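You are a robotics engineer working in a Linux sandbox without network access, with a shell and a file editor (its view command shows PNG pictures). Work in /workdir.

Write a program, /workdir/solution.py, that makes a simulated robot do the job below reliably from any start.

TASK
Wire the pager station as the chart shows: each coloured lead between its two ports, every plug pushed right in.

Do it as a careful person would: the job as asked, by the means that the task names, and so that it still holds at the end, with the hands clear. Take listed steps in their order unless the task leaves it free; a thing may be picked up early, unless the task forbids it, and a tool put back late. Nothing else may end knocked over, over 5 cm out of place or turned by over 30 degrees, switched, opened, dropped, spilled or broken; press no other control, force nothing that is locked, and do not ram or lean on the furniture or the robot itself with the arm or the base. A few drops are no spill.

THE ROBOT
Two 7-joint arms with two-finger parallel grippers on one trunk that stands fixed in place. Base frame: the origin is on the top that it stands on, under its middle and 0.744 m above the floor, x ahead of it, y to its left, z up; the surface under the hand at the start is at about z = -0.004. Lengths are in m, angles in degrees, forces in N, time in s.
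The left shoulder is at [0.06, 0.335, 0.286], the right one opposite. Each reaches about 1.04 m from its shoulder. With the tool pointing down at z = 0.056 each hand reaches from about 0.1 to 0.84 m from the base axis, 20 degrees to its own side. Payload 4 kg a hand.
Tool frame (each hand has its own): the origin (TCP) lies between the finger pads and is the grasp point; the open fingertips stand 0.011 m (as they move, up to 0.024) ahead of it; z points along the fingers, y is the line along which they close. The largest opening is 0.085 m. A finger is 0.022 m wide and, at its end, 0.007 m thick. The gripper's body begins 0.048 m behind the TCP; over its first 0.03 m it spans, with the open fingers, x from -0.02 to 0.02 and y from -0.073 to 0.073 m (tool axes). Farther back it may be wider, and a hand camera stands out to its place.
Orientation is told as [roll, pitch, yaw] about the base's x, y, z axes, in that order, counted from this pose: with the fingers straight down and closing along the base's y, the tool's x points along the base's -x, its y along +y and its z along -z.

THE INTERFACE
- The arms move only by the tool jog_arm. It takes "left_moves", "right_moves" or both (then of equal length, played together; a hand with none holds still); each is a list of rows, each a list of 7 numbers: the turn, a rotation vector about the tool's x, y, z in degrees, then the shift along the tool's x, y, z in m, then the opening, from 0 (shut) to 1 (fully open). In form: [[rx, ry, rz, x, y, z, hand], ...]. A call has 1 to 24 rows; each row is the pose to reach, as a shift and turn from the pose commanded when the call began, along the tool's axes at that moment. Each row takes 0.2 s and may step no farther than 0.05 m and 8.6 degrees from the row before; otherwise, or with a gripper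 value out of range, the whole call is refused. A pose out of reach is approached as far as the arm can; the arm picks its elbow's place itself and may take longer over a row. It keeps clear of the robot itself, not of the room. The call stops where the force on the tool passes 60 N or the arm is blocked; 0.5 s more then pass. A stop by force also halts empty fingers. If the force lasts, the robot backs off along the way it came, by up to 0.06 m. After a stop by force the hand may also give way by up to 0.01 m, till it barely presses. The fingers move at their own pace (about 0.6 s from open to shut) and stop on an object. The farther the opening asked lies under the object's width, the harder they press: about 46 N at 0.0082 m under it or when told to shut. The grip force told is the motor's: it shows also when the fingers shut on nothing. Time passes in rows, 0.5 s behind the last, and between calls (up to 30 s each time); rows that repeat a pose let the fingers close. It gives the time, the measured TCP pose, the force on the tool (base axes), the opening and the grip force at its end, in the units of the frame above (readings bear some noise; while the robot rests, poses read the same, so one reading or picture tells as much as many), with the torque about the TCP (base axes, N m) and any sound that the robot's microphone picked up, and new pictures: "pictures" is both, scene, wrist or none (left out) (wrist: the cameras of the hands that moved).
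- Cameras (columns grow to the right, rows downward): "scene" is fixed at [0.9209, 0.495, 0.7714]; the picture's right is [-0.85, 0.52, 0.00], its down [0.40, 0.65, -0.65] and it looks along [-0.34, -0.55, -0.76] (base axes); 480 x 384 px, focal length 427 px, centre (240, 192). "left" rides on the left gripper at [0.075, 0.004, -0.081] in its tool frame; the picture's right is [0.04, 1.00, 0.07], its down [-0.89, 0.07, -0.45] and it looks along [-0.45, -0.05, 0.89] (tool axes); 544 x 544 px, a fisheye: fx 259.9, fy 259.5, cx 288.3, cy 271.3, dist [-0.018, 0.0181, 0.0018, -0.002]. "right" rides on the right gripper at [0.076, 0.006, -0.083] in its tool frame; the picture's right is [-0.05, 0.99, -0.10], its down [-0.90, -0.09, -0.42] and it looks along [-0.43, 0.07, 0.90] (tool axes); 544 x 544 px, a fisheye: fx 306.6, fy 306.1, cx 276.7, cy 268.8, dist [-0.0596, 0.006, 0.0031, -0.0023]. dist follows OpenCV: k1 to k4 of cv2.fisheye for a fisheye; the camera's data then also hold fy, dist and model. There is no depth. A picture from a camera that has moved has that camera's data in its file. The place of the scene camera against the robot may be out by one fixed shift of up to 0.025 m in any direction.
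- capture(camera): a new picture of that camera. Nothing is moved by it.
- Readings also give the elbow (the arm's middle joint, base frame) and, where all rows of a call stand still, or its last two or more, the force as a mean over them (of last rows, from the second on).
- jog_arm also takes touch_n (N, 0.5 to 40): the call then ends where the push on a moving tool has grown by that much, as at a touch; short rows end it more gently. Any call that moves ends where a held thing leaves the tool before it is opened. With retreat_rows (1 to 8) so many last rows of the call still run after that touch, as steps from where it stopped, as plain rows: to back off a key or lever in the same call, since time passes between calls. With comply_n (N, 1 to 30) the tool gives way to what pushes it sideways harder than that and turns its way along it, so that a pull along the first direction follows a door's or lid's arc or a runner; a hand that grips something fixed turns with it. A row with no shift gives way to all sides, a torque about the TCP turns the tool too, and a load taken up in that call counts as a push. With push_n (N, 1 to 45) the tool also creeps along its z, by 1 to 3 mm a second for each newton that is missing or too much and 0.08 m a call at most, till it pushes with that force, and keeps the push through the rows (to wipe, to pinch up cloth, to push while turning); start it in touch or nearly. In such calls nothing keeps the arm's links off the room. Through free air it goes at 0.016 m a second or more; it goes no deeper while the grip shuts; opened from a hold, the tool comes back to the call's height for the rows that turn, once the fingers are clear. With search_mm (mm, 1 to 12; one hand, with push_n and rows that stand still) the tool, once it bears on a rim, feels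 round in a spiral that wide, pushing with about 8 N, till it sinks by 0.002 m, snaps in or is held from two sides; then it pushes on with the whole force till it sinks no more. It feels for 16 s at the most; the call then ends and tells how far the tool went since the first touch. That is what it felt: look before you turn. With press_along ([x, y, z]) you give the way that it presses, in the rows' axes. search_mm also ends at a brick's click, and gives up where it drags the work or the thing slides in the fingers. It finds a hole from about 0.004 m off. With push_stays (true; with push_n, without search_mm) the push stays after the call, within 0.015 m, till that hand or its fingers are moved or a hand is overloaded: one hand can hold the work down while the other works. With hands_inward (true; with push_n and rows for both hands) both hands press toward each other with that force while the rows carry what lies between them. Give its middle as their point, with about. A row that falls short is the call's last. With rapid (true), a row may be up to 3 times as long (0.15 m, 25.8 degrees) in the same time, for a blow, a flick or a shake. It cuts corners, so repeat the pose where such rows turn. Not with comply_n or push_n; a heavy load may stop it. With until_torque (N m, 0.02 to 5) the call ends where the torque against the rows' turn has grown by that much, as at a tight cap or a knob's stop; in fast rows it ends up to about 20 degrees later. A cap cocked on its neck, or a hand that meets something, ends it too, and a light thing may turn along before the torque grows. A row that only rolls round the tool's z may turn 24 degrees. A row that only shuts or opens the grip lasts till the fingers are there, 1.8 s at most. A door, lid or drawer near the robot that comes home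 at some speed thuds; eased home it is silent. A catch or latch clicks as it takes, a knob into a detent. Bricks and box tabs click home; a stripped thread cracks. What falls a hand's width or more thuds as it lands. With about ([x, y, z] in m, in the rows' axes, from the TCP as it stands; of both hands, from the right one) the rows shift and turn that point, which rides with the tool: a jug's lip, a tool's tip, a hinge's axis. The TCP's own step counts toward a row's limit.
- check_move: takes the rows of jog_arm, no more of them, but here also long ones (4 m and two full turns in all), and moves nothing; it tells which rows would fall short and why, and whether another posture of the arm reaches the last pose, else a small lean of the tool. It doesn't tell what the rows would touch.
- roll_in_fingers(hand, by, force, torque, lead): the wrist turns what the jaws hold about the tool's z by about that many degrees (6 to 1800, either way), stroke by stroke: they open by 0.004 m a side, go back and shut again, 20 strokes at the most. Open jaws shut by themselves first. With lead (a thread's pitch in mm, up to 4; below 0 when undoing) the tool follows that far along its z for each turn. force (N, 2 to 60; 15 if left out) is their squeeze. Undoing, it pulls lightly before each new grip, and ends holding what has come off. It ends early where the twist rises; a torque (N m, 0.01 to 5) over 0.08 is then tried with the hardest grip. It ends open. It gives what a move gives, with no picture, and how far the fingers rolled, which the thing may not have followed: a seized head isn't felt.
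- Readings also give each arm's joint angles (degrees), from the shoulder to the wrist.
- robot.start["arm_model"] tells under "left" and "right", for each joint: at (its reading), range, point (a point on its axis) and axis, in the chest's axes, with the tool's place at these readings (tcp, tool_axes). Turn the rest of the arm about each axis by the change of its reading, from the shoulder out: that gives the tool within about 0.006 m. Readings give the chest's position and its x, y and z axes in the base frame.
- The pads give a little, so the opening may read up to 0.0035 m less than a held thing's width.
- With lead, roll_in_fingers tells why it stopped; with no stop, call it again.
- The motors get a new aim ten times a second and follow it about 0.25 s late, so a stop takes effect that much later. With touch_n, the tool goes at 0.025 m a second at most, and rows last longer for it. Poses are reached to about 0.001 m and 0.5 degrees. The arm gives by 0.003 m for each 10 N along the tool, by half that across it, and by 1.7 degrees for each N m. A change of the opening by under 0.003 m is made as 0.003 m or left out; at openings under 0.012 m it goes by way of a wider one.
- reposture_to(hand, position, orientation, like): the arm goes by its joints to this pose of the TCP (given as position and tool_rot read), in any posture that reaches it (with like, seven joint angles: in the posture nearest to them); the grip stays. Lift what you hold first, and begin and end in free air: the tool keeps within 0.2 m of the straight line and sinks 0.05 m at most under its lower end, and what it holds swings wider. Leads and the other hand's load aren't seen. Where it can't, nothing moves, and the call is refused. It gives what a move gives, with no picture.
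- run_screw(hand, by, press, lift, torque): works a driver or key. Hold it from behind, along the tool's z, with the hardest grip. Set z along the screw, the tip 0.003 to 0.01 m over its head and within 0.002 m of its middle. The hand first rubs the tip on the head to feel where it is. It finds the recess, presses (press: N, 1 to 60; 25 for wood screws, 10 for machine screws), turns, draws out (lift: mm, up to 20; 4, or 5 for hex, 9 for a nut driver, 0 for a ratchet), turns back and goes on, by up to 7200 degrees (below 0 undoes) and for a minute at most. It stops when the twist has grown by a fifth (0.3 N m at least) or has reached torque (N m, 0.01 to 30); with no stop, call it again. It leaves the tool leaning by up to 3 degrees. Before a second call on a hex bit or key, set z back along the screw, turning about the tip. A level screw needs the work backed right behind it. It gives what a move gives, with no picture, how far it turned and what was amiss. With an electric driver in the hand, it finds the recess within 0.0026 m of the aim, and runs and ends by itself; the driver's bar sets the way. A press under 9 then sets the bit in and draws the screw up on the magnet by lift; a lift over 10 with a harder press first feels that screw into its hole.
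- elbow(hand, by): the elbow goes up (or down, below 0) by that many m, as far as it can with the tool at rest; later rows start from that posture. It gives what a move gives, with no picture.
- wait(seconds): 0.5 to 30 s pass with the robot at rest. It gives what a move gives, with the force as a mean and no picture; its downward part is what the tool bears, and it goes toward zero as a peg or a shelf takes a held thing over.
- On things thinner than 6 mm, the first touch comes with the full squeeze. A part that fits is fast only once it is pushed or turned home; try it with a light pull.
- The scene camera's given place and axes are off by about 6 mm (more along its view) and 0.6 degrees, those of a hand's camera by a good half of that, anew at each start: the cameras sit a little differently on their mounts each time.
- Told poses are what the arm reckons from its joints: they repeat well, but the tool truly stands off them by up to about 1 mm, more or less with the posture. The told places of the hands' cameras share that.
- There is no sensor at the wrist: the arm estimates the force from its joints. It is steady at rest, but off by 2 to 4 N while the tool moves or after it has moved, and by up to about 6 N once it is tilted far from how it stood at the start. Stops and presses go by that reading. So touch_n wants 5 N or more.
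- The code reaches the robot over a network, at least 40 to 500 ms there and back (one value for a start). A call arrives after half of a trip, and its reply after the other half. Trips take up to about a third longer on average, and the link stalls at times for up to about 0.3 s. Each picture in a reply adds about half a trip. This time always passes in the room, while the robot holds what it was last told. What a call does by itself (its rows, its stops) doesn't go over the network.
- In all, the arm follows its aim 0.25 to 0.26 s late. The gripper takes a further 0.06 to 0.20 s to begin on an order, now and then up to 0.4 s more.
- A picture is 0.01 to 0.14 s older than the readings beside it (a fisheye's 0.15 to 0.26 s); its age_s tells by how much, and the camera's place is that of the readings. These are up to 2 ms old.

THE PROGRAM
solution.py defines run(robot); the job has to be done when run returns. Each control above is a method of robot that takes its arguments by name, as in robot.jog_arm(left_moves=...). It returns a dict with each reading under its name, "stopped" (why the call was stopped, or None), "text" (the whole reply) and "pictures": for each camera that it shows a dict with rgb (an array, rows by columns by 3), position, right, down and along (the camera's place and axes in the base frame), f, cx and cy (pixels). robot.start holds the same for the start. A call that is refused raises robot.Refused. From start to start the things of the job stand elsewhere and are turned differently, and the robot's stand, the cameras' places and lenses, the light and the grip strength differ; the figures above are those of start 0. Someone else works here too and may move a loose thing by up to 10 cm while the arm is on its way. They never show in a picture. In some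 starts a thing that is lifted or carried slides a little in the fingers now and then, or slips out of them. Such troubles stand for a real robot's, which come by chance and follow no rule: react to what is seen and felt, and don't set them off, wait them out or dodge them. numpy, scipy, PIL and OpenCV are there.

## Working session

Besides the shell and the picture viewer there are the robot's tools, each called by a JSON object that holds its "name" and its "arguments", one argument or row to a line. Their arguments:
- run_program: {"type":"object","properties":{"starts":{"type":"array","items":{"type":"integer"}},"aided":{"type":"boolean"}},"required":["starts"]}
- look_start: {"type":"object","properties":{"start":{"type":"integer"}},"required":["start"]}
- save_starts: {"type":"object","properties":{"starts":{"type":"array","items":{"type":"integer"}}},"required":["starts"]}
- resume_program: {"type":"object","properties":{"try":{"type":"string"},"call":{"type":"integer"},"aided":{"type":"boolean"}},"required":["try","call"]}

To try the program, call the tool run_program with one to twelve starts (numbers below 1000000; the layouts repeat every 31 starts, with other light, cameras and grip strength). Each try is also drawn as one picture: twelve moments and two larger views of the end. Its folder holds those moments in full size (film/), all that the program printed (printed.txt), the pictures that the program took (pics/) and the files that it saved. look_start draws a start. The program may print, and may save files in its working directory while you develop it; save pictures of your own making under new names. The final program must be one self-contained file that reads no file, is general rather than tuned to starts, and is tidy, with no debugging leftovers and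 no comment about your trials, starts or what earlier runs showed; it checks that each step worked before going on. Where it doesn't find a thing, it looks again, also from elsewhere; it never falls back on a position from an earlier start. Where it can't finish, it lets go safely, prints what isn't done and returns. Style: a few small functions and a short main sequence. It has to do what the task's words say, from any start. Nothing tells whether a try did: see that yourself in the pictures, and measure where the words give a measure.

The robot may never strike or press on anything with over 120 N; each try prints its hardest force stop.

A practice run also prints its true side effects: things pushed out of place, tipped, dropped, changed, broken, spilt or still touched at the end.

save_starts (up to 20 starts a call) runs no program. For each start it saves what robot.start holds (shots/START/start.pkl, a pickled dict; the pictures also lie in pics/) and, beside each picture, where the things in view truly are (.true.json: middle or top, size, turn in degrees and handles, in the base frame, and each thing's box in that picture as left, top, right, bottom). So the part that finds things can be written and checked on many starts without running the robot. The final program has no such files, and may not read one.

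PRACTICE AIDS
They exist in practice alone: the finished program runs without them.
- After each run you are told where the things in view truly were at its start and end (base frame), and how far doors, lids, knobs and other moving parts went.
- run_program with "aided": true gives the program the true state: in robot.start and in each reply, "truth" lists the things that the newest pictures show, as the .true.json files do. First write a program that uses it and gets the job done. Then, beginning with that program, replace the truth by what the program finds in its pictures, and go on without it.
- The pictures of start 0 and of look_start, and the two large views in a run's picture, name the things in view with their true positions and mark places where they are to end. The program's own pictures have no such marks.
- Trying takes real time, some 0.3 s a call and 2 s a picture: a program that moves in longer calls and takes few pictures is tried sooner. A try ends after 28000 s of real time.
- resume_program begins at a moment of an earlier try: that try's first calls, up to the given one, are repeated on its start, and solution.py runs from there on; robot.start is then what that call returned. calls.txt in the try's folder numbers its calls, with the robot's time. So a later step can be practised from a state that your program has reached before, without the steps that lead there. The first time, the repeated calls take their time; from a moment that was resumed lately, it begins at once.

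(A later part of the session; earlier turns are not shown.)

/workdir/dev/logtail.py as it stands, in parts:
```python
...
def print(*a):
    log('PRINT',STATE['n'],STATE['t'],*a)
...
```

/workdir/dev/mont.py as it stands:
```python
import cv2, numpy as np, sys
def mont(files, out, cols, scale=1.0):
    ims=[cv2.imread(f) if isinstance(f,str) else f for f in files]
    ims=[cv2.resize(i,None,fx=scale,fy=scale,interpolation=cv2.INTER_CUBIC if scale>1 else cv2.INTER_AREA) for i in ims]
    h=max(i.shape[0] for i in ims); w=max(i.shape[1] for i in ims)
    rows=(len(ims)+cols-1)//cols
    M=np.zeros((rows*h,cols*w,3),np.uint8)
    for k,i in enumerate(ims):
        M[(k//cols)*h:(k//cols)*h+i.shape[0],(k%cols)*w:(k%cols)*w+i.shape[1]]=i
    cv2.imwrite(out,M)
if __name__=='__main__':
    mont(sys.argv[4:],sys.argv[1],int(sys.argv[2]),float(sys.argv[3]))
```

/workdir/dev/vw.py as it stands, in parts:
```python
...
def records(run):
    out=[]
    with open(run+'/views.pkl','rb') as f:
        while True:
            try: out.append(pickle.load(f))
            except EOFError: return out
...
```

```bash
cd /workdir && sed -n 330,800p src/6_job.py; cat dev/logtail.py dev/build.sh dev/ed.py dev/lg.sh dev/mv.sh dev/resume.sh
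```

```text
    for aside in (0.06, -0.06, 0.075):
        place = station.at([0.03, PORTS[port] + aside * hand.sign, 0.075])
        hand.move(*pose_for(hand, station, place), touch_n=CORD_FORCE)
        view = hand.look()
        check_slide(hand, view, station.scale)
        mouth = find_port(view, station, port)
        log('port', port, None if mouth is None else (station.local(mouth) - station.local(station.port(port))) * 1000)
        if mouth is not None:
            return mouth
    raise Setback(f"port {port + 1} is not where it was")


def bear_on(hand, station, force, tilt=0):
    """One step towards feeling just this force, with the held plug kept square to the station."""
    step = np.clip(GIVE * (hand.force - force), -0.004, 0.004)
    hand.jog([(hand.position + step, pose_for(hand, station, 0, tilt)[1])], about=hand.held.front.tolist())


def pull(hand, station, force):
    """Pulls the held plug away from the station with up to this force; tells whether it came."""
    free, start = hand.force, hand.position
    for _ in range(14):
        bear_on(hand, station, free - force * station.outward)
        if (hand.position - start) @ station.outward > 0.02:
            return True
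    hand.relax(free)
    return False


def push_home(hand, station):
    """Feels for the hole ahead of the held plug, then pushes and rocks it; tells whether it snapped in."""
    free, n = hand.force, STATE['n']
    hand.heard("snap")
    hand.shift(0 * UP, rows=3, push_n=SEARCH_FORCE, search_mm=7, about=hand.held.front.tolist(),
               press_along=(-station.outward @ hand.axes).tolist())
    for force, tilt in product(SEATING_FORCES, ROCKING):
        if "snap" in hand.sounds:
            break
        bear_on(hand, station, free + force * station.outward, tilt)
    log('snap', "snap" in hand.sounds, STATE['n'] - n, hand.force)
    hand.relax(free)
    return hand.heard("snap")


def plug_in(bench, hand, port):
    station, colour = bench.station, hand.held.colour
    carry(bench, hand, station.at([0.06, PORTS[port], 0]), attitude(station.yaw + 180))
    mouth = sight_port(hand, station, port)
    hold_down(bench.other(hand), station, port)
    position, axes = pose_for(hand, station, mouth + 0.026 * station.outward - 0.001 * UP)
    hand.move(position + 0.04 * UP + 0.005 * station.outward, axes)
    hand.move(position, axes, step=0.015, within=0.001)
    check_grip(hand)
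    if push_home(hand, station):
        bench.seated.add(port)
        bench.tried.clear()
    elif pull(hand, station, TOUCH):
        raise Setback(f"the {colour} plug did not go into port {port + 1}")
    let_go(hand)


def press_again(bench, hand, port):
    """Pushes home a plug that already sticks in its port; one that was home holds a light pull."""
    hold_down(bench.other(hand), bench.station, port)
    if not push_home(hand, bench.station) and pull(hand, bench.station, TOUCH):
        raise Setback(f"the {hand.held.colour} plug was loose in port {port + 1}")
    bench.seated.add(port)
    bench.tried.clear()
    let_go(hand)


def unplug(bench, hand, port):
    hold_down(bench.other(hand), bench.station, port)
    came = pull(hand, bench.station, UNPLUGGING_FORCE)
    if hand.heard("pop") or came:
        bench.seated.discard(port)
    if not came:
        raise Setback(f"the plug does not come out of port {port + 1}")
    bench.laid.pop(hand.held.colour, None)
    bench.tried.clear()
    bench.make_room(hand, hand.position)


def handle(bench, rough, port):
    """Takes a plug and plugs it in. From a doubtful grip it is left to be put down and taken anew."""
    own = bench.hand_for(port)
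    hand = own if np.linalg.norm((rough.centre - own.shoulder)[:2]) < 0.85 else bench.other(own)
    wanted = GRIP_PLACES[bench.tries(rough) % len(GRIP_PLACES)]
    bench.tried.append(rough.centre)
    bench.make_room(hand, rough.centre)
    plug, fit, view = bench.examine(hand, rough)
    sticks_in = bench.port_of(plug)
    places = np.arange(-0.027, 0.018, 0.002) if sticks_in is None else np.arange(-0.011, -0.002, 0.002)
    along = min(places, key=lambda along: clutter(view, plug, along) + 2.5 * abs(along - wanted))
    log('clutter', [round(float(clutter(view, plug, a)), 3) for a in (along, wanted)])
    grasp(hand, plug, along)
    if sticks_in == port and port not in bench.seated:
        return press_again(bench, hand, port)
    if sticks_in is not None:
        unplug(bench, hand, sticks_in)
    elif clutter(view, plug, along) > 0.06:
        raise Setback(f"a cord may be caught with the {plug.colour} plug")
    if plug.colour not in bench.laid:
        lift_clear(bench, hand)
        lay_out(bench, hand, port)
    if hand is own and fit > 0.55 and squarely_held(hand.held):
        plug_in(bench, hand, port)


def run(robot):
    bench = Bench(robot)
    for _ in range(ROUNDS):
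        try:
            stand_back(bench)
            bench.survey()
            if not bench.chart:
                for hand in bench.hands:
                    bench.calibrate(hand)
                bench.read_chart()
                continue
            bench.check_seated()
            if not bench.open_ports():
                print("All leads are plugged in.")
                return
            handle(bench, *bench.choose())
        except (Setback, robot.Refused) as trouble:
            print(f"Looking again: {trouble}.")
    stand_back(bench)
    print("Not done: no plug is seated in port", ", ".join(str(port + 1) for port in bench.open_ports()))


# ---- development only
import pickle, time
np.set_printoptions(suppress=True, precision=4, linewidth=200)
def log(*a):
    with open('log.txt','a') as f: f.write(' '.join(('%.4f'%x if isinstance(x,float) else str(x)) for x in a)+'\n')
STATE={'n':0,'t':0,'views':0}
_jog=Hand.jog
def _jog2(self,poses,**o):
    r=_jog(self,poses,**o); STATE['n']+=1; STATE['t']=r['time_s']; STATE['reply']=r
    ex=[l[:150] for l in r['text'].split('\n') if not l.startswith(('left_','right_','chest','time_s','right joints','left joints'))]
    with open('moves.txt','a') as f: f.write(f"{STATE['n']} t={r['time_s']} {self.side[0]} n={len(poses)} {self.position} err={((self.position-poses[-1][0])*1000).round(1)} {r[self.side+'_tool_rot']} F={self.force} w={self.width} J={np.round(r[self.side+'_joint angles']).astype(int)} {o or ''} {ex or ''}\n")
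    return r
Hand.jog=_jog2
_look=Hand.look
def _look2(self):
    v=_look(self); v.n=STATE['n']
    with open('views.pkl','ab') as f: pickle.dump(dict(n=v.n,t=STATE['t'],side=self.side,pic={k:(x if k!='rgb' else cv2.imencode('.png',x)[1]) for k,x in v.lens.items()},position=self.position,axes=self.axes,width=self.width,shift=self.camera_shift,table=self.table,truth=STATE['reply'].get('truth'),tag=__import__('sys')._getframe(1).f_code.co_name),f)
    return v
Hand.look=_look2
import builtins
def print(*a):
    log('PRINT',STATE['n'],STATE['t'],*a)
def _wrap(name):
    f=getattr(Bench,name)
    def g(self,*a):
        t=time.process_time()
        try:
            r=f(self,*a)
        finally:
            if name=='survey': log('survey n',STATE['n'],'t',STATE['t'],self.station,sorted(self.seated))
            if name=='calibrate': log('calib',a[0].side,a[0].camera_shift*1000,a[0].table)
        if name=='choose': log('==== choose',r,'cpu %.1f'%(time.process_time()-t))
        return r
    setattr(Bench,name,g)
for _n in ('survey','calibrate','choose'): _wrap(_n)
def snap(bench):
    p=bench.left.robot.capture(camera='scene')['pictures']['scene']['rgb']; cv2.imwrite('s_%03d.png'%STATE['n'],p[...,::-1])
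RESUME=None
_sb=stand_back
def stand_back(b):
    global RESUME
    if RESUME:
        d=eval(RESUME,{**globals(),'array':np.array,'float32':np.float32}); RESUME=None
        for h,x in zip(b.hands,d.pop('hands')): h.__dict__.update(x)
        b.__dict__.update(d)
    with open('states.txt','a') as f: f.write(str(STATE['n'])+' '+repr(dict(hands=[{k:getattr(h,k) for k in ('camera_shift','table','held','opening')} for h in b.hands],**{k:getattr(b,k) for k in ('station','chart','seated','laid','tried')})).replace('\n','')+'\n')
    _sb(b)
_run=run
def run(robot):
    try: _run(robot)
    finally:
        L=open('log.txt').read().split('\n')
        builtins.print('t',STATE['t'],'calls',STATE['n'],'|',' | '.join(l[6:].replace('Looking again: ','') for l in L if l.startswith('PRINT'))[:700])
#!/bin/bash
cd /workdir && cat src/*.py dev/logtail.py > solution.py && [ -n "$1" ] && echo "$1" >> solution.py; python3 -c "import ast;ast.parse(open('/workdir/solution.py').read())"
def edit(name,*pairs):
    import glob
    p=glob.glob(f'/workdir/src/{name}*')[0] if name[0].isdigit() else name; s=open(p).read()
    for a,b in zip(pairs[::2],pairs[1::2]):
        if isinstance(a,tuple):
            i=s.index(a[0]); j=s.index(a[1],i+1) if a[1] else len(s); s=s[:i]+b+s[j:]
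        else:
            assert s.count(a)==1,(s.count(a),a); s=s.replace(a,b)
    open(p,'w').write(s)
#!/bin/bash
python3 - "$@" <<'P'
import sys,re
s=open(sys.argv[1]+'/log.txt').read()
s=re.sub(r'\n  push ',' |',s); s=re.sub(r"Plug\(colour='(\w+)', centre=array\((.*?)\), axis=array\((.*?)\)\)",r'\1 \2 \3',s)
s=re.sub(r'np\.float64\((-?\d+\.\d{0,3})\d*\)',r'\1',s); s=re.sub(r'(\.\d)000\b',r'\1',s); s=s.replace('Station(origin=array','').replace(',',''); s=re.sub(' +',' ',s)
print(s)
P
#!/bin/bash
sed -n "$2p" $1/moves.txt | sed -E "s/'(press_along|about)': \[[^]]*\],?//g; s/; the commanded pose.*'(, 'heard|\])/\1/; s/the force on the tool changed by as much as was asked.*/TOUCH/; s/\{'pictures': 'wrist'\}/PIC/" | tr -s ' ' | sed -E "s,J=\[[^]]*\],,; s, t=[0-9.]+,,; s,\{ *\},," | cut -c1-${3:-260}
#!/bin/bash
# resume.sh run call rounds
/workdir/dev/build.sh "ROUNDS=$3
RESUME=\"\"\"$(grep "^$2 " /workdir/runs/$1/states.txt | head -1 | cut -d' ' -f2-)\"\"\""
```

```bash
cd /workdir && ls runs | tail -12; dev/lg.sh runs/017_start43 | cut -c1-200 | head -150
```

```text
013_start3
014_start26
015_start26
016_start10
017_start36
017_start43
017_start48
017_start51
017_start53
017_start56
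017_start57
017_start61
survey n 6 t 14.9 ([0.4891 0.0145 0. ]) yaw=3.072 scale=0.961) []
calib left [ 2.4873 1.8424 -3.4554] -0.0021
calib right [-4.8267 2.6675 1.4862] -0.0024
survey n 27 t 66.0 ([ 0.4868 0.0115 -0.0022]) yaw=3.406 scale=0.971) []
filled [0.0 0.0 0.0 0.0 0.0 0.0 0.0 0.0 0.0 0.15]
==== choose (yellow [0.6238 0.2086 0.0033] [0.9848 0.1736 0. ] 7) cpu 3.0
fit yellow [0.6237 0.2093 0.0033] [0.9709 0.2391 0.0123] 0.8501
clutter [0.0 0.0]
grasp -0.0030 yellow [-0.0029 -0. 0.0198] [-1. -0. 0.] 0.0112 [ 0.2 0.4 -0.8]
spot [0.2 0.16 0. ]
slide 0.4743 0.7561
port 7 [ 1.1283 -3.095 0. ]
touch [0.2713 0.6697 3.9752] [ 0.7 -0.8 1. ]
snap True 1 [0.9 0.9 0.2]
survey n 60 t 160.5 ([ 0.4871 0.0111 -0.0022]) yaw=3.385 scale=0.971) [7]
filled [0.0 0.0 0.0 0.0 0.0 0.0 0.0 1.0 0.0 0.07]
==== choose (yellow [0.6601 0.1915 0.0033] [0.1736 0.9848 0. ] 6) cpu 0.6
fit yellow [0.6608 0.1949 0.0029] [0.2234 0.9743 0.0296] 0.8120
clutter [0.0 0.0]
grasp -0.0030 yellow [-0.0027 0. 0.0192] [-1. 0. -0.0018] 0.0104 [ 0.5 0.2 -0.5]
slide -0.0019 0.5469
port 6 [ 0.8507 -2.6161 0. ]
touch [-0.5397 0.2712 4.0935] [ 0.9 -1.3 -0.1]
snap True 1 [ 2. 1.3 -2.2]
survey n 88 t 221.6 ([ 0.487 0.011 -0.0022]) yaw=3.318 scale=0.972) [6 7]
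filled [0.0 0.0 0.0 0.0 0.0 0.0 1.0 1.0 0.0 0.15]
==== choose (purple [0.6212 0.3563 0.0033] [0.9848 0.1736 0. ] 9) cpu 2.1
fit purple [0.6212 0.3572 0.0047] [ 0.9789 0.2007 -0.039 ] 0.8455
clutter [0.0 0.0]
grasp -0.0030 purple [-0.0035 -0. 0.0188] [-1. -0. 0.] 0.0108 [-0.5 0.1 -0.8]
caught [0.1517 0.3464 0.1098] [-2.7 1. -4. ]
touch [1.0005 0.2302 0.6087] [ 1.3 -0.2 -1.5]
pulled [-6.8 -0.4 -4.7]
pulled [-13.5 -0.7 -7.7]
pulled [-0.8 1.5 -0.9]
spot [0.2 0.3 0. ]
slide 0.7423 0.7114
port 9 [ 0.8551 -3.8095 0. ]
touch [0.2635 0.4197 4.4202] [-1. -1.2 0.5]
snap True 1 [ 1.3 0.4 -2.2]
survey n 133 t 335.8 ([ 0.4826 0.0099 -0.0022]) yaw=2.641 scale=0.971) [6 7 9]
filled [0.0 0.0 0.0 0.0 0.0 0.0 1.0 1.0 0.0 1.0]
==== choose (purple [0.6857 0.2989 0.0033] [-0.9848 0.1736 0. ] 8) cpu 0.3
fit purple [0.6847 0.2996 0.0035] [-0.9868 0.1614 -0.0119] 0.8401
clutter [0.0 0.0]
grasp -0.0030 purple [-0.0027 -0. 0.0192] [-1. -0. -0.0018] 0.0108 [-0.3 -0.2 -0.1]
slide 0.4205 0.7355
port 8 [ 1.6781 -2.5539 0. ]
touch [ 0.6396 -0.3565 2.0873] [-1.4 -1.6 -0.1]
snap True 1 [ 2.4 -0.1 -1.4]
survey n 160 t 397.5 ([ 0.4826 0.0094 -0.0022]) yaw=2.499 scale=0.972) [6 7 8 9]
filled [0.0 0.0 0.0 0.0 0.0 0.0 1.0 1.0 1.0 1.0]
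==== choose (green [ 0.7039 -0.0591 0.0033] [0.9397 0.342 0. ] 3) cpu 1.9
fit green [ 0.7034 -0.0591 0.0031] [ 0.917 0.3988 -0.0092] 0.8612
clutter [0.0 0.0]
grasp -0.0030 green [-0.0028 0. 0.0203] [-0.9976 0. 0.0698] 0.0104 [ 0. -0.1 -0.2]
spot [ 0.14 -0.02 0. ]
slide 0.0497 0.7613
port 3 [1.1747 0.0173 0. ]
touch [1.8584 0.0775 2.0153] [-0.5 -0.4 1.6]
snap True 1 [ 2. -1.2 -2.3]
survey n 195 t 489.6 ([ 0.4818 0.0099 -0.0022]) yaw=2.307 scale=0.971) [3 6 7 8 9]
filled [0.0 0.0 0.0 1.0 0.0 0.0 1.0 1.0 1.0 1.0]
==== choose (green [ 0.6444 -0.0037 0.0033] [-0.5 0.866 0. ] 1) cpu 0.6
fit green [ 0.6445 -0.0019 0.0035] [-0.5532 0.8326 -0.0282] 0.8552
clutter [0.0 0.0]
grasp -0.0030 green [-0.0029 -0. 0.0192] [-1. 0. -0.0017] 0.0104 [-0.1 -0.1 -0.1]
slide 1.5457 0.7160
port 1 [ 2.3837 -0.3508 0. ]
touch [ 0.821 -0.6494 2.0117] [-0.4 1.3 1.6]
snap True 1 [ 3. -1.9 -2.6]
survey n 223 t 554.7 ([ 0.4822 0.0096 -0.0022]) yaw=2.414 scale=0.971) [1 3 6 7 8 9]
filled [0.0 1.0 0.0 1.0 0.0 0.0 1.0 1.0 1.0 1.0]
==== choose (blue [ 0.6344 -0.0682 0.0033] [0.9848 0.1736 0. ] 2) cpu 0.7
fit blue [ 0.6366 -0.0702 0.0032] [ 0.995 0.0995 -0.0053] 0.8686
clutter [0.0 0.0]
grasp -0.0030 blue [-0.0032 -0. 0.0192] [-1. -0. 0.0018] 0.0108 [-0.3 0.1 -0.3]
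caught [ 0.1468 -0.0878 0.0631] [-3.3 -1.3 -0.4]
touch [1.9468 0.2453 0.8524] [ 1.3 0. -0.2]
pulled [-14.5 -5.2 -9.6]
PRINT 239 596.1 Looking again: the right hand did not get to its place.
put down [ 0.164 -0.068 0. ]
survey n 253 t 630.9 ([ 0.4937 0.0144 -0.0022]) yaw=5.244 scale=0.968) [1 3 6 7 8 9]
filled [0.0 1.0 0.0 0.98 0.0 0.0 1.0 1.0 1.0 1.0]
==== choose (blue [ 0.5276 -0.1409 0.0033] [ 0.766 -0.6428 0. ] 2) cpu 0.8
fit blue [ 0.5267 -0.1432 0.0057] [ 0.7646 -0.6278 0.1458] 0.6459
clutter [0.0 0.0]
PRINT 259 644.4 Looking again: the right hand did not get to its place.
survey n 264 t 654.2 ([ 0.4942 0.0153 -0.0022]) yaw=5.539 scale=0.970) [1 3 6 7 8 9]
filled [0.0 1.0 0.0 1.0 0.0 0.0 1.0 0.99 1.0 1.0]
==== choose (blue [ 0.6528 -0.04 0.0033] [ 0.766 -0.6428 0. ] 2) cpu 0.7
fit blue [ 0.6514 -0.0423 0.0078] [ 0.7803 -0.5388 -0.3175] 0.8411
clutter [0.0 0.0]
grasp -0.0030 blue [-0.0028 0. 0.0185] [-1. -0. 0.0054] 0.0104 [ 0.2 -0.2 -0.3]
caught [ 0.1529 -0.0774 0.311 ] [-1.8 -3.1 -3.3]
touch [2.5764 0.8203 1.1383] [ 3.1 -0.4 -0.2]
pulled [ 0.5 -4.1 -1.2]
PRINT 280 709.4 Looking again: the right hand did not get to its place.
put down [ 0.144 -0.074 0. ]
survey n 294 t 743.8 ([ 0.5011 0.0174 -0.0022]) yaw=6.628 scale=0.972) [1 3 6 7 8 9]
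filled [0.0 1.0 0.0 1.0 0.0 0.0 1.0 0.98 1.0 1.0]
==== choose (red [ 0.7527 -0.2442 0.0033] [0.766 0.6428 0. ] 4) cpu 0.8
fit red [ 0.7516 -0.2467 0.0037] [ 0.7485 0.6628 -0.0208] 0.8518
clutter [0.0 0.0]
grasp -0.0030 red [-0.0028 0. 0.0207] [-0.9974 -0. 0.0715] 0.0112 [ 0.2 -0.1 0.3]
spot [0.088 0.026 0. ]
slide 1.6541 0.5243
port 4 [ 1.1729 -0.5697 0. ]
touch [0.5961 1.0809 2.7493] [0.2 1.7 1.8]
snap True 1 [ 1.2 -0.3 -2.5]
survey n 326 t 828.5 ([ 0.5006 0.0173 -0.0022]) yaw=6.634 scale=0.970) [1 3 4 6 7 8 9]
filled [0.0 1.0 0.0 1.0 0.96 0.0 1.0 1.0 1.0 1.0]
==== choose (red [0.62 0.0258 0.0033] [-0.6428 0.766 0. ] 5) cpu 0.3
fit red [0.6211 0.0217 0.0031] [-0.6917 0.7215 -0.0314] 0.8688
clutter [0.0 0.0]
grasp -0.0030 red [-0.0032 0. 0.0196] [-1. 0. 0.007] 0.0104 [ 0.5 -0.1 -0.3]
slide 1.0383 0.5182
port 5 [ 1.8804 -0.966 0. ]
touch [0.7239 0.1301 4.6249] [0.6 0.3 1.4]
snap True 4 [22. 2.8 -4.7]
survey n 357 t 901.3 ([ 0.5005 0.0171 -0.0022]) yaw=6.511 scale=0.971) [1 3 4 5 6 7 8 9]
filled [0.0 1.0 0.0 1.0 0.96 1.0 1.0 1.0 1.0 1.0]
==== choose (blue [ 0.5361 -0.1369 0.0033] [ 0.766 -0.6428 0. ] 2) cpu 0.7
fit blue [ 0.535 -0.1398 0.0058] [ 0.7772 -0.612 0.1462] 0.6353
clutter [0.001 0.001]
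PRINT 363 916.0 Looking again: the right hand did not get to its place.
survey n 368 t 925.6 ([ 0.4988 0.0166 -0.0022]) yaw=6.523 scale=0.970) [1 3 4 5 6 7 8 9]
filled [0.0 1.0 0.0 0.02 0.98 1.0 1.0 1.0 1.0 1.0]
==== choose (green [ 0.5221 -0.0923 0.0033] [-1. 0. 0.] 3) cpu 0.3
fit green [ 0.5223 -0.0633 0.0328] [-0.9862 -0.1531 0.0634] 0.4503
clutter [0.0 0.0]
grasp -0.0030 green [-0.0025 0. 0.0181] [-1. 0. 0.0017] 0.0104 [-0.3 0.2 -0.6]
touch [ 1.2234 -0.2288 1.9735] [0.3 0.9 2.4]
snap False 33 [33.1 5.6 -0.8]
PRINT 424 1002.3 Looking again: the green plug was loose in port 4.
put down [ 0.068 -0.094 0. ]
survey n 438 t 1028.0 ([ 0.4922 0.0148 -0.0022]) yaw=4.525 scale=0.968) [1 4 5 6 7 8 9]
POP
filled [0.0 0.82 0.0 0.0 0.97 1.0 1.0 1.0 1.0 1.0]
==== choose (green [ 0.5224 -0.185 0.0316] [-0.9969 -0.0789 -0. ] 1) cpu 0.0
fit green [ 0.5346 -0.1844 0.0325] [-0.995 -0.0997 -0.006 ] 0.8331
clutter [0.0 0.0]
grasp -0.0030 green [-0.0035 -0. 0.0182] [-1. 0. -0.0052] 0.0104 [0. 0.7 0. ]
touch [ 1.2162 -0.8927 2.085 ] [0.9 1.8 1.5]
snap False 33 [30.4 -0.5 -2.1]
survey n 506 t 1118.5 ([ 0.4982 0.0147 -0.0022]) yaw=5.374 scale=0.971) [1]
filled [0.0 1.0 0.0 0.0 0.94 0.99 1.0 0.99 1.0 1.0]
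==== choose (red [ 0.5152 -0.0135 0.0318] [-0.9956 -0.0937 -0. ] 4) cpu 0.0
fit red [ 0.5153 -0.0141 0.0321] [-0.9965 -0.0739 -0.0403] 0.7953
clutter [0.0 0.0]
```

```bash
cd /workdir && cat dev/vw.py dev/tops.py dev/show.py dev/ports.py; ls runs/017_start43
```

```text
import sys,glob,pickle,types; sys.path.insert(0,'/workdir/dev')
from mont import mont
exec(''.join(open(f).read() for f in sorted(glob.glob('/workdir/src/*.py'))))
np.set_printoptions(suppress=True, precision=4, linewidth=200)
def records(run):
    out=[]
    with open(run+'/views.pkl','rb') as f:
        while True:
            try: out.append(pickle.load(f))
            except EOFError: return out
def mk(r):
    pic=dict(r['pic']); pic['rgb']=cv2.imdecode(pic['rgb'],1)
    h=types.SimpleNamespace(position=r['position'],axes=r['axes'],width=r['width'],camera_shift=r['shift'],table=r['table'],side=r['side'],sign=1 if r['side']=='left' else -1)
    v=View(pic,h); v.hand=h; v.rec=r; v.bgr=pic['rgb'][...,::-1].copy(); return v
BGR={'red':(0,0,255),'yellow':(0,220,255),'green':(0,200,0),'blue':(255,100,0),'purple':(255,0,200)}
def paint(v):
    im=sum(v.colours[c][...,None]*np.array(BGR[c]) for c in BGR)+((1-v.leads)*v.grey*(0.2+0.3*v.visible))[...,None]
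    return np.clip(im,0,255).astype(np.uint8)
"""top views of each survey: tops.py run[:first:last] ..."""
import sys; sys.path.insert(0,'/workdir/dev')
exec(open('/workdir/dev/vw.py').read())
import re
ims=[]
for spec in sys.argv[1:]:
  run,lo,hi=(spec.split(':')+[10,9999])[:3]; name=run.split('start')[1]; run='/workdir/runs/'+run
  R=[r for r in records(run) if r['tag']=='survey']
  m=re.search(r'survey.*?array\(\[(.*?)\]\), yaw=(?:np.float64\()?([-\d.]+)',open(run+'/log.txt').read().split('calib')[-1])
  st=Station(np.array([float(x) for x in m[1].split(',')]),float(m[2]))
  for a,b in zip(R[::2],R[1::2]):
    if not int(lo)<=b['n']<=int(hi): continue
    P=st.at(grid(np.arange(0.35,-0.03,-0.0022),np.arange(0.45,-0.45,-0.0022),0.012))
    out=[]
    for r in (a,b):
        v=mk(r); px=np.float32(v.pixels(P)); im=cv2.remap(v.bgr,px[...,0],px[...,1],cv2.INTER_CUBIC)
        out.append(np.clip(im*(190/np.median(im,axis=(0,1))),0,255).astype(np.uint8))
    w=out[0].shape[1]//2; im=np.hstack([out[0][:,:w],out[1][:,w:]]).copy()
    cv2.putText(im,f"{name}:{b['n']}",(3,30),0,0.55,(0,0,0),2); im[:,-2:]=0; ims.append(im)
mont(ims,'/workdir/dev/m.png',4,1.0)
"""show.py run lo hi [tag] : raw pictures"""
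import sys; sys.path.insert(0,'/workdir/dev')
exec(open('/workdir/dev/vw.py').read())
ims=[]
for spec in sys.argv[1:]:
    run,lo,hi,*tag=spec.split(':')
    for r in records('/workdir/runs/'+run):
        if int(lo)<=r['n']<=int(hi) and (not tag or r['tag'] in tag):
            im=cv2.imdecode(r['pic']['rgb'],1)[60:460,80:480,::-1]
            im=(255*np.clip(im/np.percentile(im,85,axis=(0,1))*0.85,0,1)**0.8).astype(np.uint8).copy()
            cv2.putText(im,f"{run[9:]}:{r['n']} {r['tag']}",(3,18),0,0.6,(0,0,255),2); ims.append(im)
mont(ims,'/workdir/dev/m.png',4,1.0)
import sys; sys.path.insert(0,'/workdir/dev')
exec(open('/workdir/dev/vw.py').read())
def true_station(T):
    s=[t for t in T if t['name']=='pager station']
    if not s: return None
    s=s[0]; yaw=wrap(s['yaw']-90,-90) if abs(wrap(s['yaw']-90))<90 else wrap(s['yaw']+90); k=s['size'][0]/.714
    c=np.array(s['centre']); c[2]=s['foot_top_z'][0]
    return Station(c+k*0.057*heading(yaw),yaw,k)
if __name__=='__main__':
    R=[r for r in records(sys.argv[1]) if r['tag']=='sight_port']
    ims=[]
    for r in R:
        v=mk(r); ts=true_station(r['truth'])
        pl=min([t for t in r['truth'] if 'plug' in t['name']],key=lambda t:np.linalg.norm(np.array(t['centre'])-r['position']))
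        print(r['n'],r['side'],pl['name'],((np.array(pl['centre'])-r['position'])@r['axes']*1000).round(1),pl['tilt'],pl['foot_top_z'],yaw_and_lean(r['axes'])[1].round(1))
        ims.append(v.bgr[200:480,130:430])
    mont(ims[:18],'dev/m.png',6,1.0)
calls.txt
film
film.png
log.txt
moves.txt
pics
printed.txt
solution.py
states.txt
views.pkl
```

```bash
cd /workdir && dev/lg.sh runs/017_start43 | cut -c1-160 | sed -n '150,300p' | grep -v -e clutter -e filled -e touch; dev/mv.sh runs/017_start43 232,282 200
```

```text
grasp -0.0030 red [-0.0039 -0. 0.0182] [-1. -0. -0.0053] 0.0108 [0.4 0.6 0.3]
snap False 33 [32.9 -0.4 -1.3]
survey n 575 t 1212.0 ([ 0.4974 0.0147 -0.0022]) yaw=5.271 scale=0.971) [1 4]
==== choose (red [0.5082 0.0532 0.0317] [-0.9958 -0.0919 -0. ] 5) cpu 0.0
fit red [0.5095 0.0521 0.0318] [-0.9978 -0.0668 0.0014] 0.7847
grasp -0.0030 red [-0.0031 -0. 0.0181] [-1. -0. 0.0035] 0.0104 [-0.1 0.1 0.2]
snap False 33 [32.9 -1.2 -1.2]
survey n 644 t 1303.8 ([ 0.4972 0.0142 -0.0022]) yaw=5.222 scale=0.971) [1 4 5]
==== choose (yellow [0.5033 0.1047 0.0317] [-0.9958 -0.091 -0. ] 6) cpu 0.0
fit yellow [0.5032 0.1029 0.0307] [-0.9956 -0.0826 0.0444] 0.7218
grasp -0.0030 yellow [-0.0033 -0. 0.0177] [-1. 0. 0.] 0.0104 [ 0.3 0.2 -0.5]
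snap False 33 [31.8 0.9 2.4]
survey n 712 t 1392.2 ([ 0.4973 0.0147 -0.0022]) yaw=5.868 scale=0.971) [1 4 5 6]
==== choose (yellow [0.4956 0.171 0.0317] [-0.9948 -0.1022 -0. ] 7) cpu 0.0
fit yellow [0.4968 0.1683 0.0318] [-0.9979 -0.0642 0.0012] 0.6251
grasp -0.0030 yellow [-0.0033 0. 0.0183] [-1. -0. -0.0035] 0.0112 [ 0. 0.5 -0.2]
snap False 33 [32.9 4.5 -0.6]
survey n 780 t 1486.4 ([ 0.4965 0.0144 -0.0022]) yaw=5.722 scale=0.972) [1 4 5 6 7]
==== choose (purple [0.49 0.2228 0.0318] [-0.995 -0.0997 -0. ] 8) cpu 0.0
fit purple [0.4829 0.2191 0.0311] [-0.9803 -0.0834 0.1791] 0.4791
PRINT 786 1499.8 Looking again: the left hand did not get to its place.
survey n 791 t 1506.4 ([ 0.4932 0.0137 -0.0022]) yaw=5.281 scale=0.969) [1 4 5 6 7]
==== choose (purple [0.4883 0.2217 0.0317] [-0.9958 -0.0921 -0. ] 8) cpu 0.0
fit purple [0.4828 0.2189 0.0303] [-0.984 -0.0939 0.1515] 0.4813
grasp -0.0110 purple [-0.0115 0. 0.0181] [-1. -0. -0.0037] 0.0104 [ 0.3 -0.4 0.3]
snap False 33 [17.5 3.3 -3. ]
survey n 859 t 1600.0 ([ 0.4966 0.0145 -0.0022]) yaw=5.801 scale=0.971) [1 4 5 6 7 8]
==== choose (purple [0.4814 0.3054 0.0318] [-0.9949 -0.1011 -0. ] 9) cpu 0.0
fit purple [0.4834 0.3028 0.032 ] [-0.9948 -0.1016 -0.006 ] 0.7303
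grasp -0.0030 purple [-0.0026 0. 0.0181] [-1. -0. -0.0052] 0.0104 [-0.5 0.4 -0.1]
snap False 33 [29.4 6.8 -0.1]
PRINT 924 1688.4 Not done: no plug is seated in port 1 3 4

232 r n=1 [ 0.6334 -0.0705 0.0225] err=[ 0.1 -0.1 0. ] [-0.1, -0.1, 6.1] F=[ 1.5 -1.3 0.7] w=0.0108  
233 r n=12 [ 0.6283 -0.0696 0.0591] err=[ -3.2 1. -414.8] [-0.4, -1.2, 6.3] F=[-3.3 -1.3 -0.4] w=0.0108  {'touch_n': 8} ["stopped in row 2 (right hand): TOUCH
234 l n=4 [0.5035 0.1124 0.178 ] err=[-0.1 0.3 0.1] [19.7, 0.2, -177.7] F=[ 1.1 -0.2 -0.5] w=0.0  
235 l n=5 [0.505 0.081 0.0701] err=[ 0.2 -1.1 0.1] [20.4, -0.1, -177.3] F=[1.1 1. 0. ] w=0.0  
236 l n=9 [0.4918 0.0817 0.0709] err=[13.8 1.8 0.8] [20.5, 0.0, -177.3] F=[ 1.3 0. -0.2] w=0.0  {'touch_n': 8} ["stopped in row 8 (left hand): TOUCH
237 r n=5 [ 0.6705 -0.0685 0.1185] err=[ -9.5 0. -10.4] [-0.1, -28.0, 2.6] F=[-15. -6.4 -8.9] w=0.0108  {'touch_n': 25} 
238 r n=1 [ 0.6782 -0.0674 0.128 ] err=[-1.8 1.1 -0.9] [-0.4, -30.0, 2.5] F=[-14.5 -5.2 -9.6] w=0.0108  {'touch_n': 25} 
239 r n=4 [ 0.7902 -0.0633 0.1693] err=[ -6.3 0.3 -32.5] [-0.3, -27.2, 2.9] F=[-5.2 -4. -4.5] w=0.0108  {'touch_n': 25} ['stops so far: 1', 'stopped in row 4 (right hand): the arm was blocked]
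240 l n=6 [0.4962 0.1253 0.1795] err=[6.3 3.6 1.6] [20.3, 0.9, -176.6] F=[ 1. 0.8 -0.7] w=0.0  ['stops so far: 1']
241 r n=2 [ 0.7879 -0.0661 0.1713] err=[ 0.8 -0.4 2.9] [-0.3, -27.4, 2.8] F=[-2.8 -4.7 -3.1] w=0.0108  ['stops so far: 1']
242 r n=2 [ 0.7902 -0.0657 0.0991] err=[2.3 0.4 1.5] [-0.3, -27.8, 2.8] F=[ 1. -3.5 0.3] w=0.0108  {'touch_n': 11} ['stops so far: 1']
243 l n=5 [0.451 0.2898 0.2593] err=[ 1. -0.5 -0.7] [0.1, 0.1, 179.9] F=[ 0.2 -0.5 0.3] w=0.0  ['stops so far: 1']
244 r n=4 [ 0.6441 -0.0505 0.0974] err=[-0.1 -0.8 -0.2] [0.0, 0.0, 2.7] F=[ 0.3 -1.7 0.2] w=0.0108  {'touch_n': 11} ['stops so far: 1']
245 r n=2 [ 0.6443 -0.0509 0.0978] err=[0. 0.6 0.4] [0.0, 0.0, 2.7] F=[-0.1 -1.3 -0.1] w=0.0108  ['stops so far: 1']
246 r n=2 [ 0.6444 -0.0512 0.0252] err=[ 0.1 -0.3 -0.6] [-0.1, 0.0, 2.7] F=[ 0.6 -1.1 -0.1] w=0.0108  {'touch_n': 8} ['stops so far: 1']
247 r n=1 [ 0.6444 -0.0511 0.0251] err=[ 0. 0.1 -0.1] [-0.1, 0.0, 2.7] F=[ 0.6 -1.1 0. ] w=0.0272  ['stops so far: 1']
248 r n=6 [ 0.644 -0.0513 0.178 ] err=[-0.4 -0.5 0.4] [0.0, 0.0, 2.8] F=[ 0.6 -2. -0.2] w=0.0272  ['stops so far: 1']
249 r n=24 [ 0.6305 -0.2319 0.2539] err=[ 0.2 -0.2 0.1] [1.8, 7.1, -163.7] F=[ 0.3 -1.9 -0.6] w=0.0272  ['stops so far: 1']
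250 r n=2 [ 0.6283 -0.2467 0.2603] err=[-0.9 0.1 0.2] [-0.2, 8.1, -177.8] F=[ 1.1 -1.7 -0.4] w=0.0272  ['stops so far: 1']
251 l n=4 [0.606 0.2781 0.2608] err=[-1.1 0.6 0.7] [-0.1, 8.0, -177.6] F=[ 0.5 0.3 -0.4] w=0.0  ['stops so far: 1']
252 l n=1 [0.6066 0.2777 0.2595] err=[ 0.6 -0.4 -1.3] [-0.1, 8.0, -177.6] F=[ 0.3 0.8 -0.2] w=0.0848  PIC ['stops so far: 1']
253 r n=1 [ 0.6285 -0.2464 0.2598] err=[ 0.2 0.3 -0.5] [-0.2, 8.1, -177.7] F=[ 1. -1.7 -0.4] w=0.0853  PIC ['stops so far: 1']
254 r n=20 [ 0.588 -0.0611 0.0931] err=[-0.1 0. -0.2] [-0.3, -0.2, -39.8] F=[ 1.3 -1.8 -0.8] w=0.0853  ['stops so far: 1']
255 r n=1 [ 0.588 -0.0615 0.0935] err=[ 0. -0.4 0.4] [-0.3, -0.1, -40.0] F=[ 1.2 -1.6 -0.6] w=0.0853  PIC ['stops so far: 1']
256 r n=3 [ 0.5233 -0.1385 0.0927] err=[-0.5 -0.8 -0.6] [0.1, 0.0, -39.9] F=[ 0.8 -1. -1.2] w=0.0853  ['stops so far: 1']
257 r n=1 [ 0.5237 -0.1383 0.0926] err=[ 0.4 0.2 -0.1] [0.0, 0.1, -39.9] F=[ 0.7 -0.8 -1.1] w=0.0853  PIC ['stops so far: 1']
258 r n=2 [ 0.5226 -0.1393 0.0993] err=[0.2 0.3 0.2] [0.2, -8.2, -39.6] F=[ 0.7 -2. -0.8] w=0.0208  ['stops so far: 1']
259 r n=2 [ 0.5228 -0.1389 0.0877] err=[ 0.4 0.7 43.6] [0.1, -8.1, -39.5] F=[ 0.1 -1.6 1.1] w=0.0208  {'touch_n': 8} ['stops so far: 1', "stopped in row 1 (right hand): TOUCH
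260 r n=6 [ 0.5122 -0.1308 0.1778] err=[-0.6 0.1 0.2] [0.2, -8.2, -39.6] F=[ 0.7 -1.7 -1.3] w=0.0208  ['stops so far: 1']
261 r n=19 [ 0.6237 -0.129 0.259 ] err=[ 0.1 0.4 -0.3] [0.1, 8.0, -174.7] F=[-0.7 -1.7 0.7] w=0.0208  ['stops so far: 1']
262 l n=3 [0.595 0.1791 0.2596] err=[-0.3 -0.2 0.3] [-0.1, 8.0, -174.6] F=[-0.4 1.4 -0.2] w=0.0848  ['stops so far: 1']
263 l n=1 [0.5949 0.1795 0.2597] err=[-0.1 0.4 0.1] [0.0, 7.9, -174.6] F=[0.3 0.9 0.4] w=0.0848  PIC ['stops so far: 1']
264 r n=1 [ 0.6237 -0.1289 0.2593] err=[0. 0.1 0.3] [0.1, 8.1, -174.5] F=[-0.4 -1.6 0.5] w=0.0853  PIC ['stops so far: 1']
265 l n=5 [0.4506 0.3008 0.2593] err=[ 0.6 0.8 -0.7] [0.0, 0.2, -179.9] F=[0.1 1.3 0.7] w=0.0848  ['stops so far: 1']
266 r n=20 [ 0.585 -0.1138 0.093 ] err=[ 0.3 -0.4 -0.3] [0.2, 0.1, -40.0] F=[ 0. -0.8 0.2] w=0.0853  ['stops so far: 1']
267 r n=1 [ 0.585 -0.1138 0.0933] err=[0. 0. 0.3] [0.2, 0.0, -40.1] F=[ 0.1 -0.9 0.2] w=0.0853  PIC ['stops so far: 1']
268 r n=3 [ 0.6491 -0.0376 0.0929] err=[ 0.1 -0.8 -0.4] [-0.2, -0.2, -40.1] F=[-0.3 -0.8 -0.8] w=0.0853  ['stops so far: 1']
269 r n=1 [ 0.6483 -0.0367 0.0929] err=[-0.8 0.9 0. ] [-0.2, -0.2, -40.0] F=[-0.8 -1. -0.6] w=0.0853  PIC ['stops so far: 1']
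270 r n=4 [ 0.6524 -0.0423 0.1002] err=[-1.4 1.7 -0.9] [-0.1, 18.7, -34.5] F=[ 0. 1.8 -2.1] w=0.0204  ['stops so far: 1']
271 r n=2 [ 0.6554 -0.0461 0.0462] err=[ 1.6 -2.1 0.1] [-0.1, 18.6, -34.7] F=[ 0.6 -0.4 -0.2] w=0.0204  {'touch_n': 8} ['stops so far: 1']
272 r n=1 [ 0.6538 -0.0431 0.0465] err=[0. 0.9 0.4] [-0.1, 18.6, -34.7] F=[ 0.6 0. -0.3] w=0.0204  {'touch_n': 8} ['stops so far: 1']
273 r n=6 [ 0.654 -0.0442 0.0258] err=[ 0.2 -0.2 -0.3] [0.3, 18.5, -34.5] F=[0.2 0.3 0.5] w=0.0204  {'touch_n': 8} ['stops so far: 1']
274 r n=1 [ 0.6538 -0.0443 0.0263] err=[-0.2 -0.1 0.5] [0.2, 18.2, -34.6] F=[-0.7 1.9 0.8] w=0.0104  ['stops so far: 1']
275 r n=12 [ 0.6491 -0.0452 0.2994] err=[ 2.9 -0.2 -173.7] [-0.3, -20.3, -34.4] F=[-1.8 -3.1 -3.3] w=0.0104  {'touch_n': 8} ['stops so far: 1', "stopped in row 8 (right hand): TOUCH
276 l n=6 [0.5104 0.1189 0.1774] err=[ 0.4 0.3 -0.5] [20.0, 0.0, -174.4] F=[-0.7 1.2 -0.1] w=0.0  ['stops so far: 1']
277 l n=5 [0.5124 0.0889 0.0702] err=[-0.5 0.2 0.2] [20.0, -0.1, -174.5] F=[0.3 1.2 0.8] w=0.0  ['stops so far: 1']
278 l n=9 [0.5005 0.0881 0.0711] err=[15. 1.8 0.9] [20.0, 0.1, -174.4] F=[ 3.1 -0.4 -0.2] w=0.0  {'touch_n': 8} ['stops so far: 1', "stopped in row 7 (left hand): TOUCH
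279 r n=8 [ 0.694 -0.0403 0.129 ] err=[-0.5 0.1 0.3] [0.4, -29.8, 5.4] F=[ 0.5 -4.1 -1.2] w=0.0104  {'touch_n': 25} ['stops so far: 1']
280 r n=4 [ 0.7967 -0.0264 0.161 ] err=[-13.7 2.7 -40.5] [-0.9, -27.8, 6.5] F=[-4.1 -4.4 -2.7] w=0.01  {'touch_n': 25} ['stops so far: 2', 'stopped in row 4 (right hand): the arm was blocked]
281 l n=6 [0.5 0.1275 0.1775] err=[ 3.5 0.7 -0.4] [20.0, 0.4, -174.1] F=[1. 0.3 0.3] w=0.0  ['stops so far: 2']
282 r n=2 [ 0.7953 -0.0294 0.1623] err=[ 1.1 -0.4 1.8] [-0.9, -28.0, 6.5] F=[-2.8 -4.2 -1.9] w=0.01  ['stops so far: 2']
```

```bash
cd /workdir && python3 dev/tops.py 017_start43:20:440
```

```text
(no output)
```

View /workdir/dev/m.png

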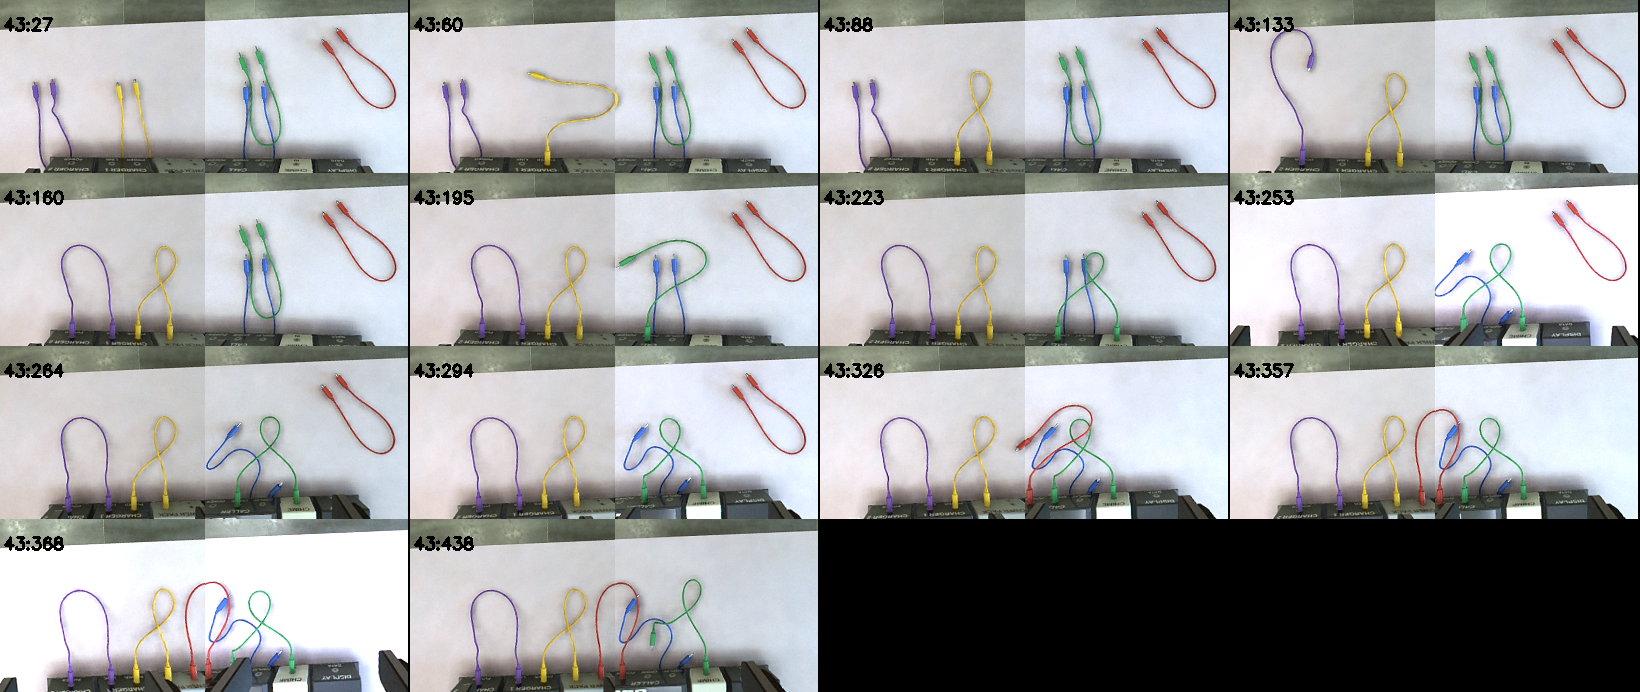

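```bash
cd /workdir && cat > /tmp/a.py <<'E'
import sys; sys.path.insert(0,'/workdir/dev')
exec(open('/workdir/dev/vw.py').read())
R=records('/workdir/runs/017_start43')
print([(r['n'],r['tag'][:4]) for r in R if 160<r['n']<380])
ims=[]
for r in R:
    if r['n'] in (178,179,180,206,207,208,255,257,359,361,370,372):
        im=cv2.imdecode(r['pic']['rgb'],1)[...,::-1]
        im=(255*np.clip(im/np.percentile(im,85,axis=(0,1))*0.85,0,1)**0.6).astype(np.uint8).copy()
        cv2.putText(im,str(r['n']),(3,18),0,0.6,(0,0,255),2); ims.append(im)
mont(ims[:6],'/workdir/dev/m.png',3,1.0)
for t in R[0]['truth']: print(t)
E
python3 /tmp/a.py
```

```text
[(163, 'exam'), (165, 'exam'), (179, 'sigh'), (194, 'surv'), (195, 'surv'), (198, 'exam'), (200, 'exam'), (208, 'sigh'), (222, 'surv'), (223, 'surv'), (226, 'exam'), (228, 'exam'), (252, 'surv'), (253, 'surv'), (255, 'exam'), (257, 'exam'), (263, 'surv'), (264, 'surv'), (267, 'exam'), (269, 'exam'), (293, 'surv'), (294, 'surv'), (296, 'exam'), (298, 'exam'), (311, 'sigh'), (325, 'surv'), (326, 'surv'), (329, 'exam'), (331, 'exam'), (339, 'sigh'), (356, 'surv'), (357, 'surv'), (359, 'exam'), (361, 'exam'), (367, 'surv'), (368, 'surv'), (370, 'exam'), (372, 'exam')]
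{'name': 'blue station lead', 'centre': [0.526, -0.104, 0.001], 'corners': [[0.619, -0.113, 0.004], [0.615, -0.072, 0.004], [0.451, -0.092, 0.0], [0.457, -0.131, 0.0]], 'top_z': 0.006}
{'name': 'blue station plug', 'centre': [0.638, -0.07, 0.004], 'size': [0.011, 0.011, 0.05], 'yaw': 97.0, 'tilt': 90, 'foot_top_z': [-0.002, 0.01]}
{'name': 'blue station plug', 'centre': [0.642, -0.11, 0.004], 'size': [0.011, 0.011, 0.05], 'yaw': 96.0, 'tilt': 90, 'foot_top_z': [-0.003, 0.01]}
{'name': 'green station lead', 'centre': [0.603, -0.111, 0.002], 'corners': [[0.699, -0.104, 0.003], [0.683, -0.068, 0.003], [0.528, -0.108, 0.006], [0.536, -0.146, 0.003]], 'top_z': 0.006}
{'name': 'green station plug', 'centre': [0.705, -0.058, 0.003], 'size': [0.011, 0.011, 0.05], 'yaw': -67.0, 'tilt': 90, 'foot_top_z': [-0.004, 0.011]}
{'name': 'green station plug', 'centre': [0.721, -0.095, 0.003], 'size': [0.011, 0.011, 0.05], 'yaw': -66.0, 'tilt': 90, 'foot_top_z': [-0.004, 0.011]}
{'name': 'red station lead', 'centre': [0.685, -0.342, 0.001], 'corners': [[0.763, -0.292, 0.004], [0.736, -0.261, 0.004], [0.621, -0.374, 0.0], [0.649, -0.407, 0.0]], 'top_z': 0.006}
{'name': 'red station plug', 'centre': [0.751, -0.247, 0.004], 'size': [0.011, 0.011, 0.046], 'yaw': 132.0, 'tilt': 90, 'foot_top_z': [-0.002, 0.01]}
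{'name': 'red station plug', 'centre': [0.779, -0.277, 0.004], 'size': [0.011, 0.011, 0.046], 'yaw': 132.0, 'tilt': 90, 'foot_top_z': [-0.003, 0.011]}
{'name': 'yellow station lead', 'centre': [0.516, 0.167, 0.001], 'corners': [[0.612, 0.166, 0.004], [0.602, 0.204, 0.004], [0.44, 0.171, 0.0], [0.445, 0.136, 0.0]], 'top_z': 0.006}
{'name': 'yellow station plug', 'centre': [0.623, 0.209, 0.004], 'size': [0.011, 0.011, 0.046], 'yaw': -77.0, 'tilt': 90, 'foot_top_z': [-0.002, 0.009]}
{'name': 'yellow station plug', 'centre': [0.632, 0.171, 0.004], 'size': [0.011, 0.011, 0.046], 'yaw': -76.0, 'tilt': 90, 'foot_top_z': [-0.003, 0.01]}
{'name': 'purple station lead', 'centre': [0.508, 0.352, 0.001], 'corners': [[0.6, 0.352, 0.005], [0.591, 0.392, 0.004], [0.435, 0.355, 0.0], [0.447, 0.315, 0.0]], 'top_z': 0.006}
{'name': 'purple station plug', 'centre': [0.612, 0.396, 0.004], 'size': [0.011, 0.011, 0.046], 'yaw': -78.0, 'tilt': 90, 'foot_top_z': [-0.003, 0.01]}
{'name': 'purple station plug', 'centre': [0.62, 0.357, 0.004], 'size': [0.011, 0.011, 0.046], 'yaw': -87.0, 'tilt': 88, 'foot_top_z': [-0.003, 0.011]}
{'name': 'pager station', 'centre': [0.433, 0.006, 0.059], 'size': [0.692, 0.11, 0.12], 'yaw': 93.0, 'tilt': 0, 'foot_top_z': [-0.002, 0.119]}
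```

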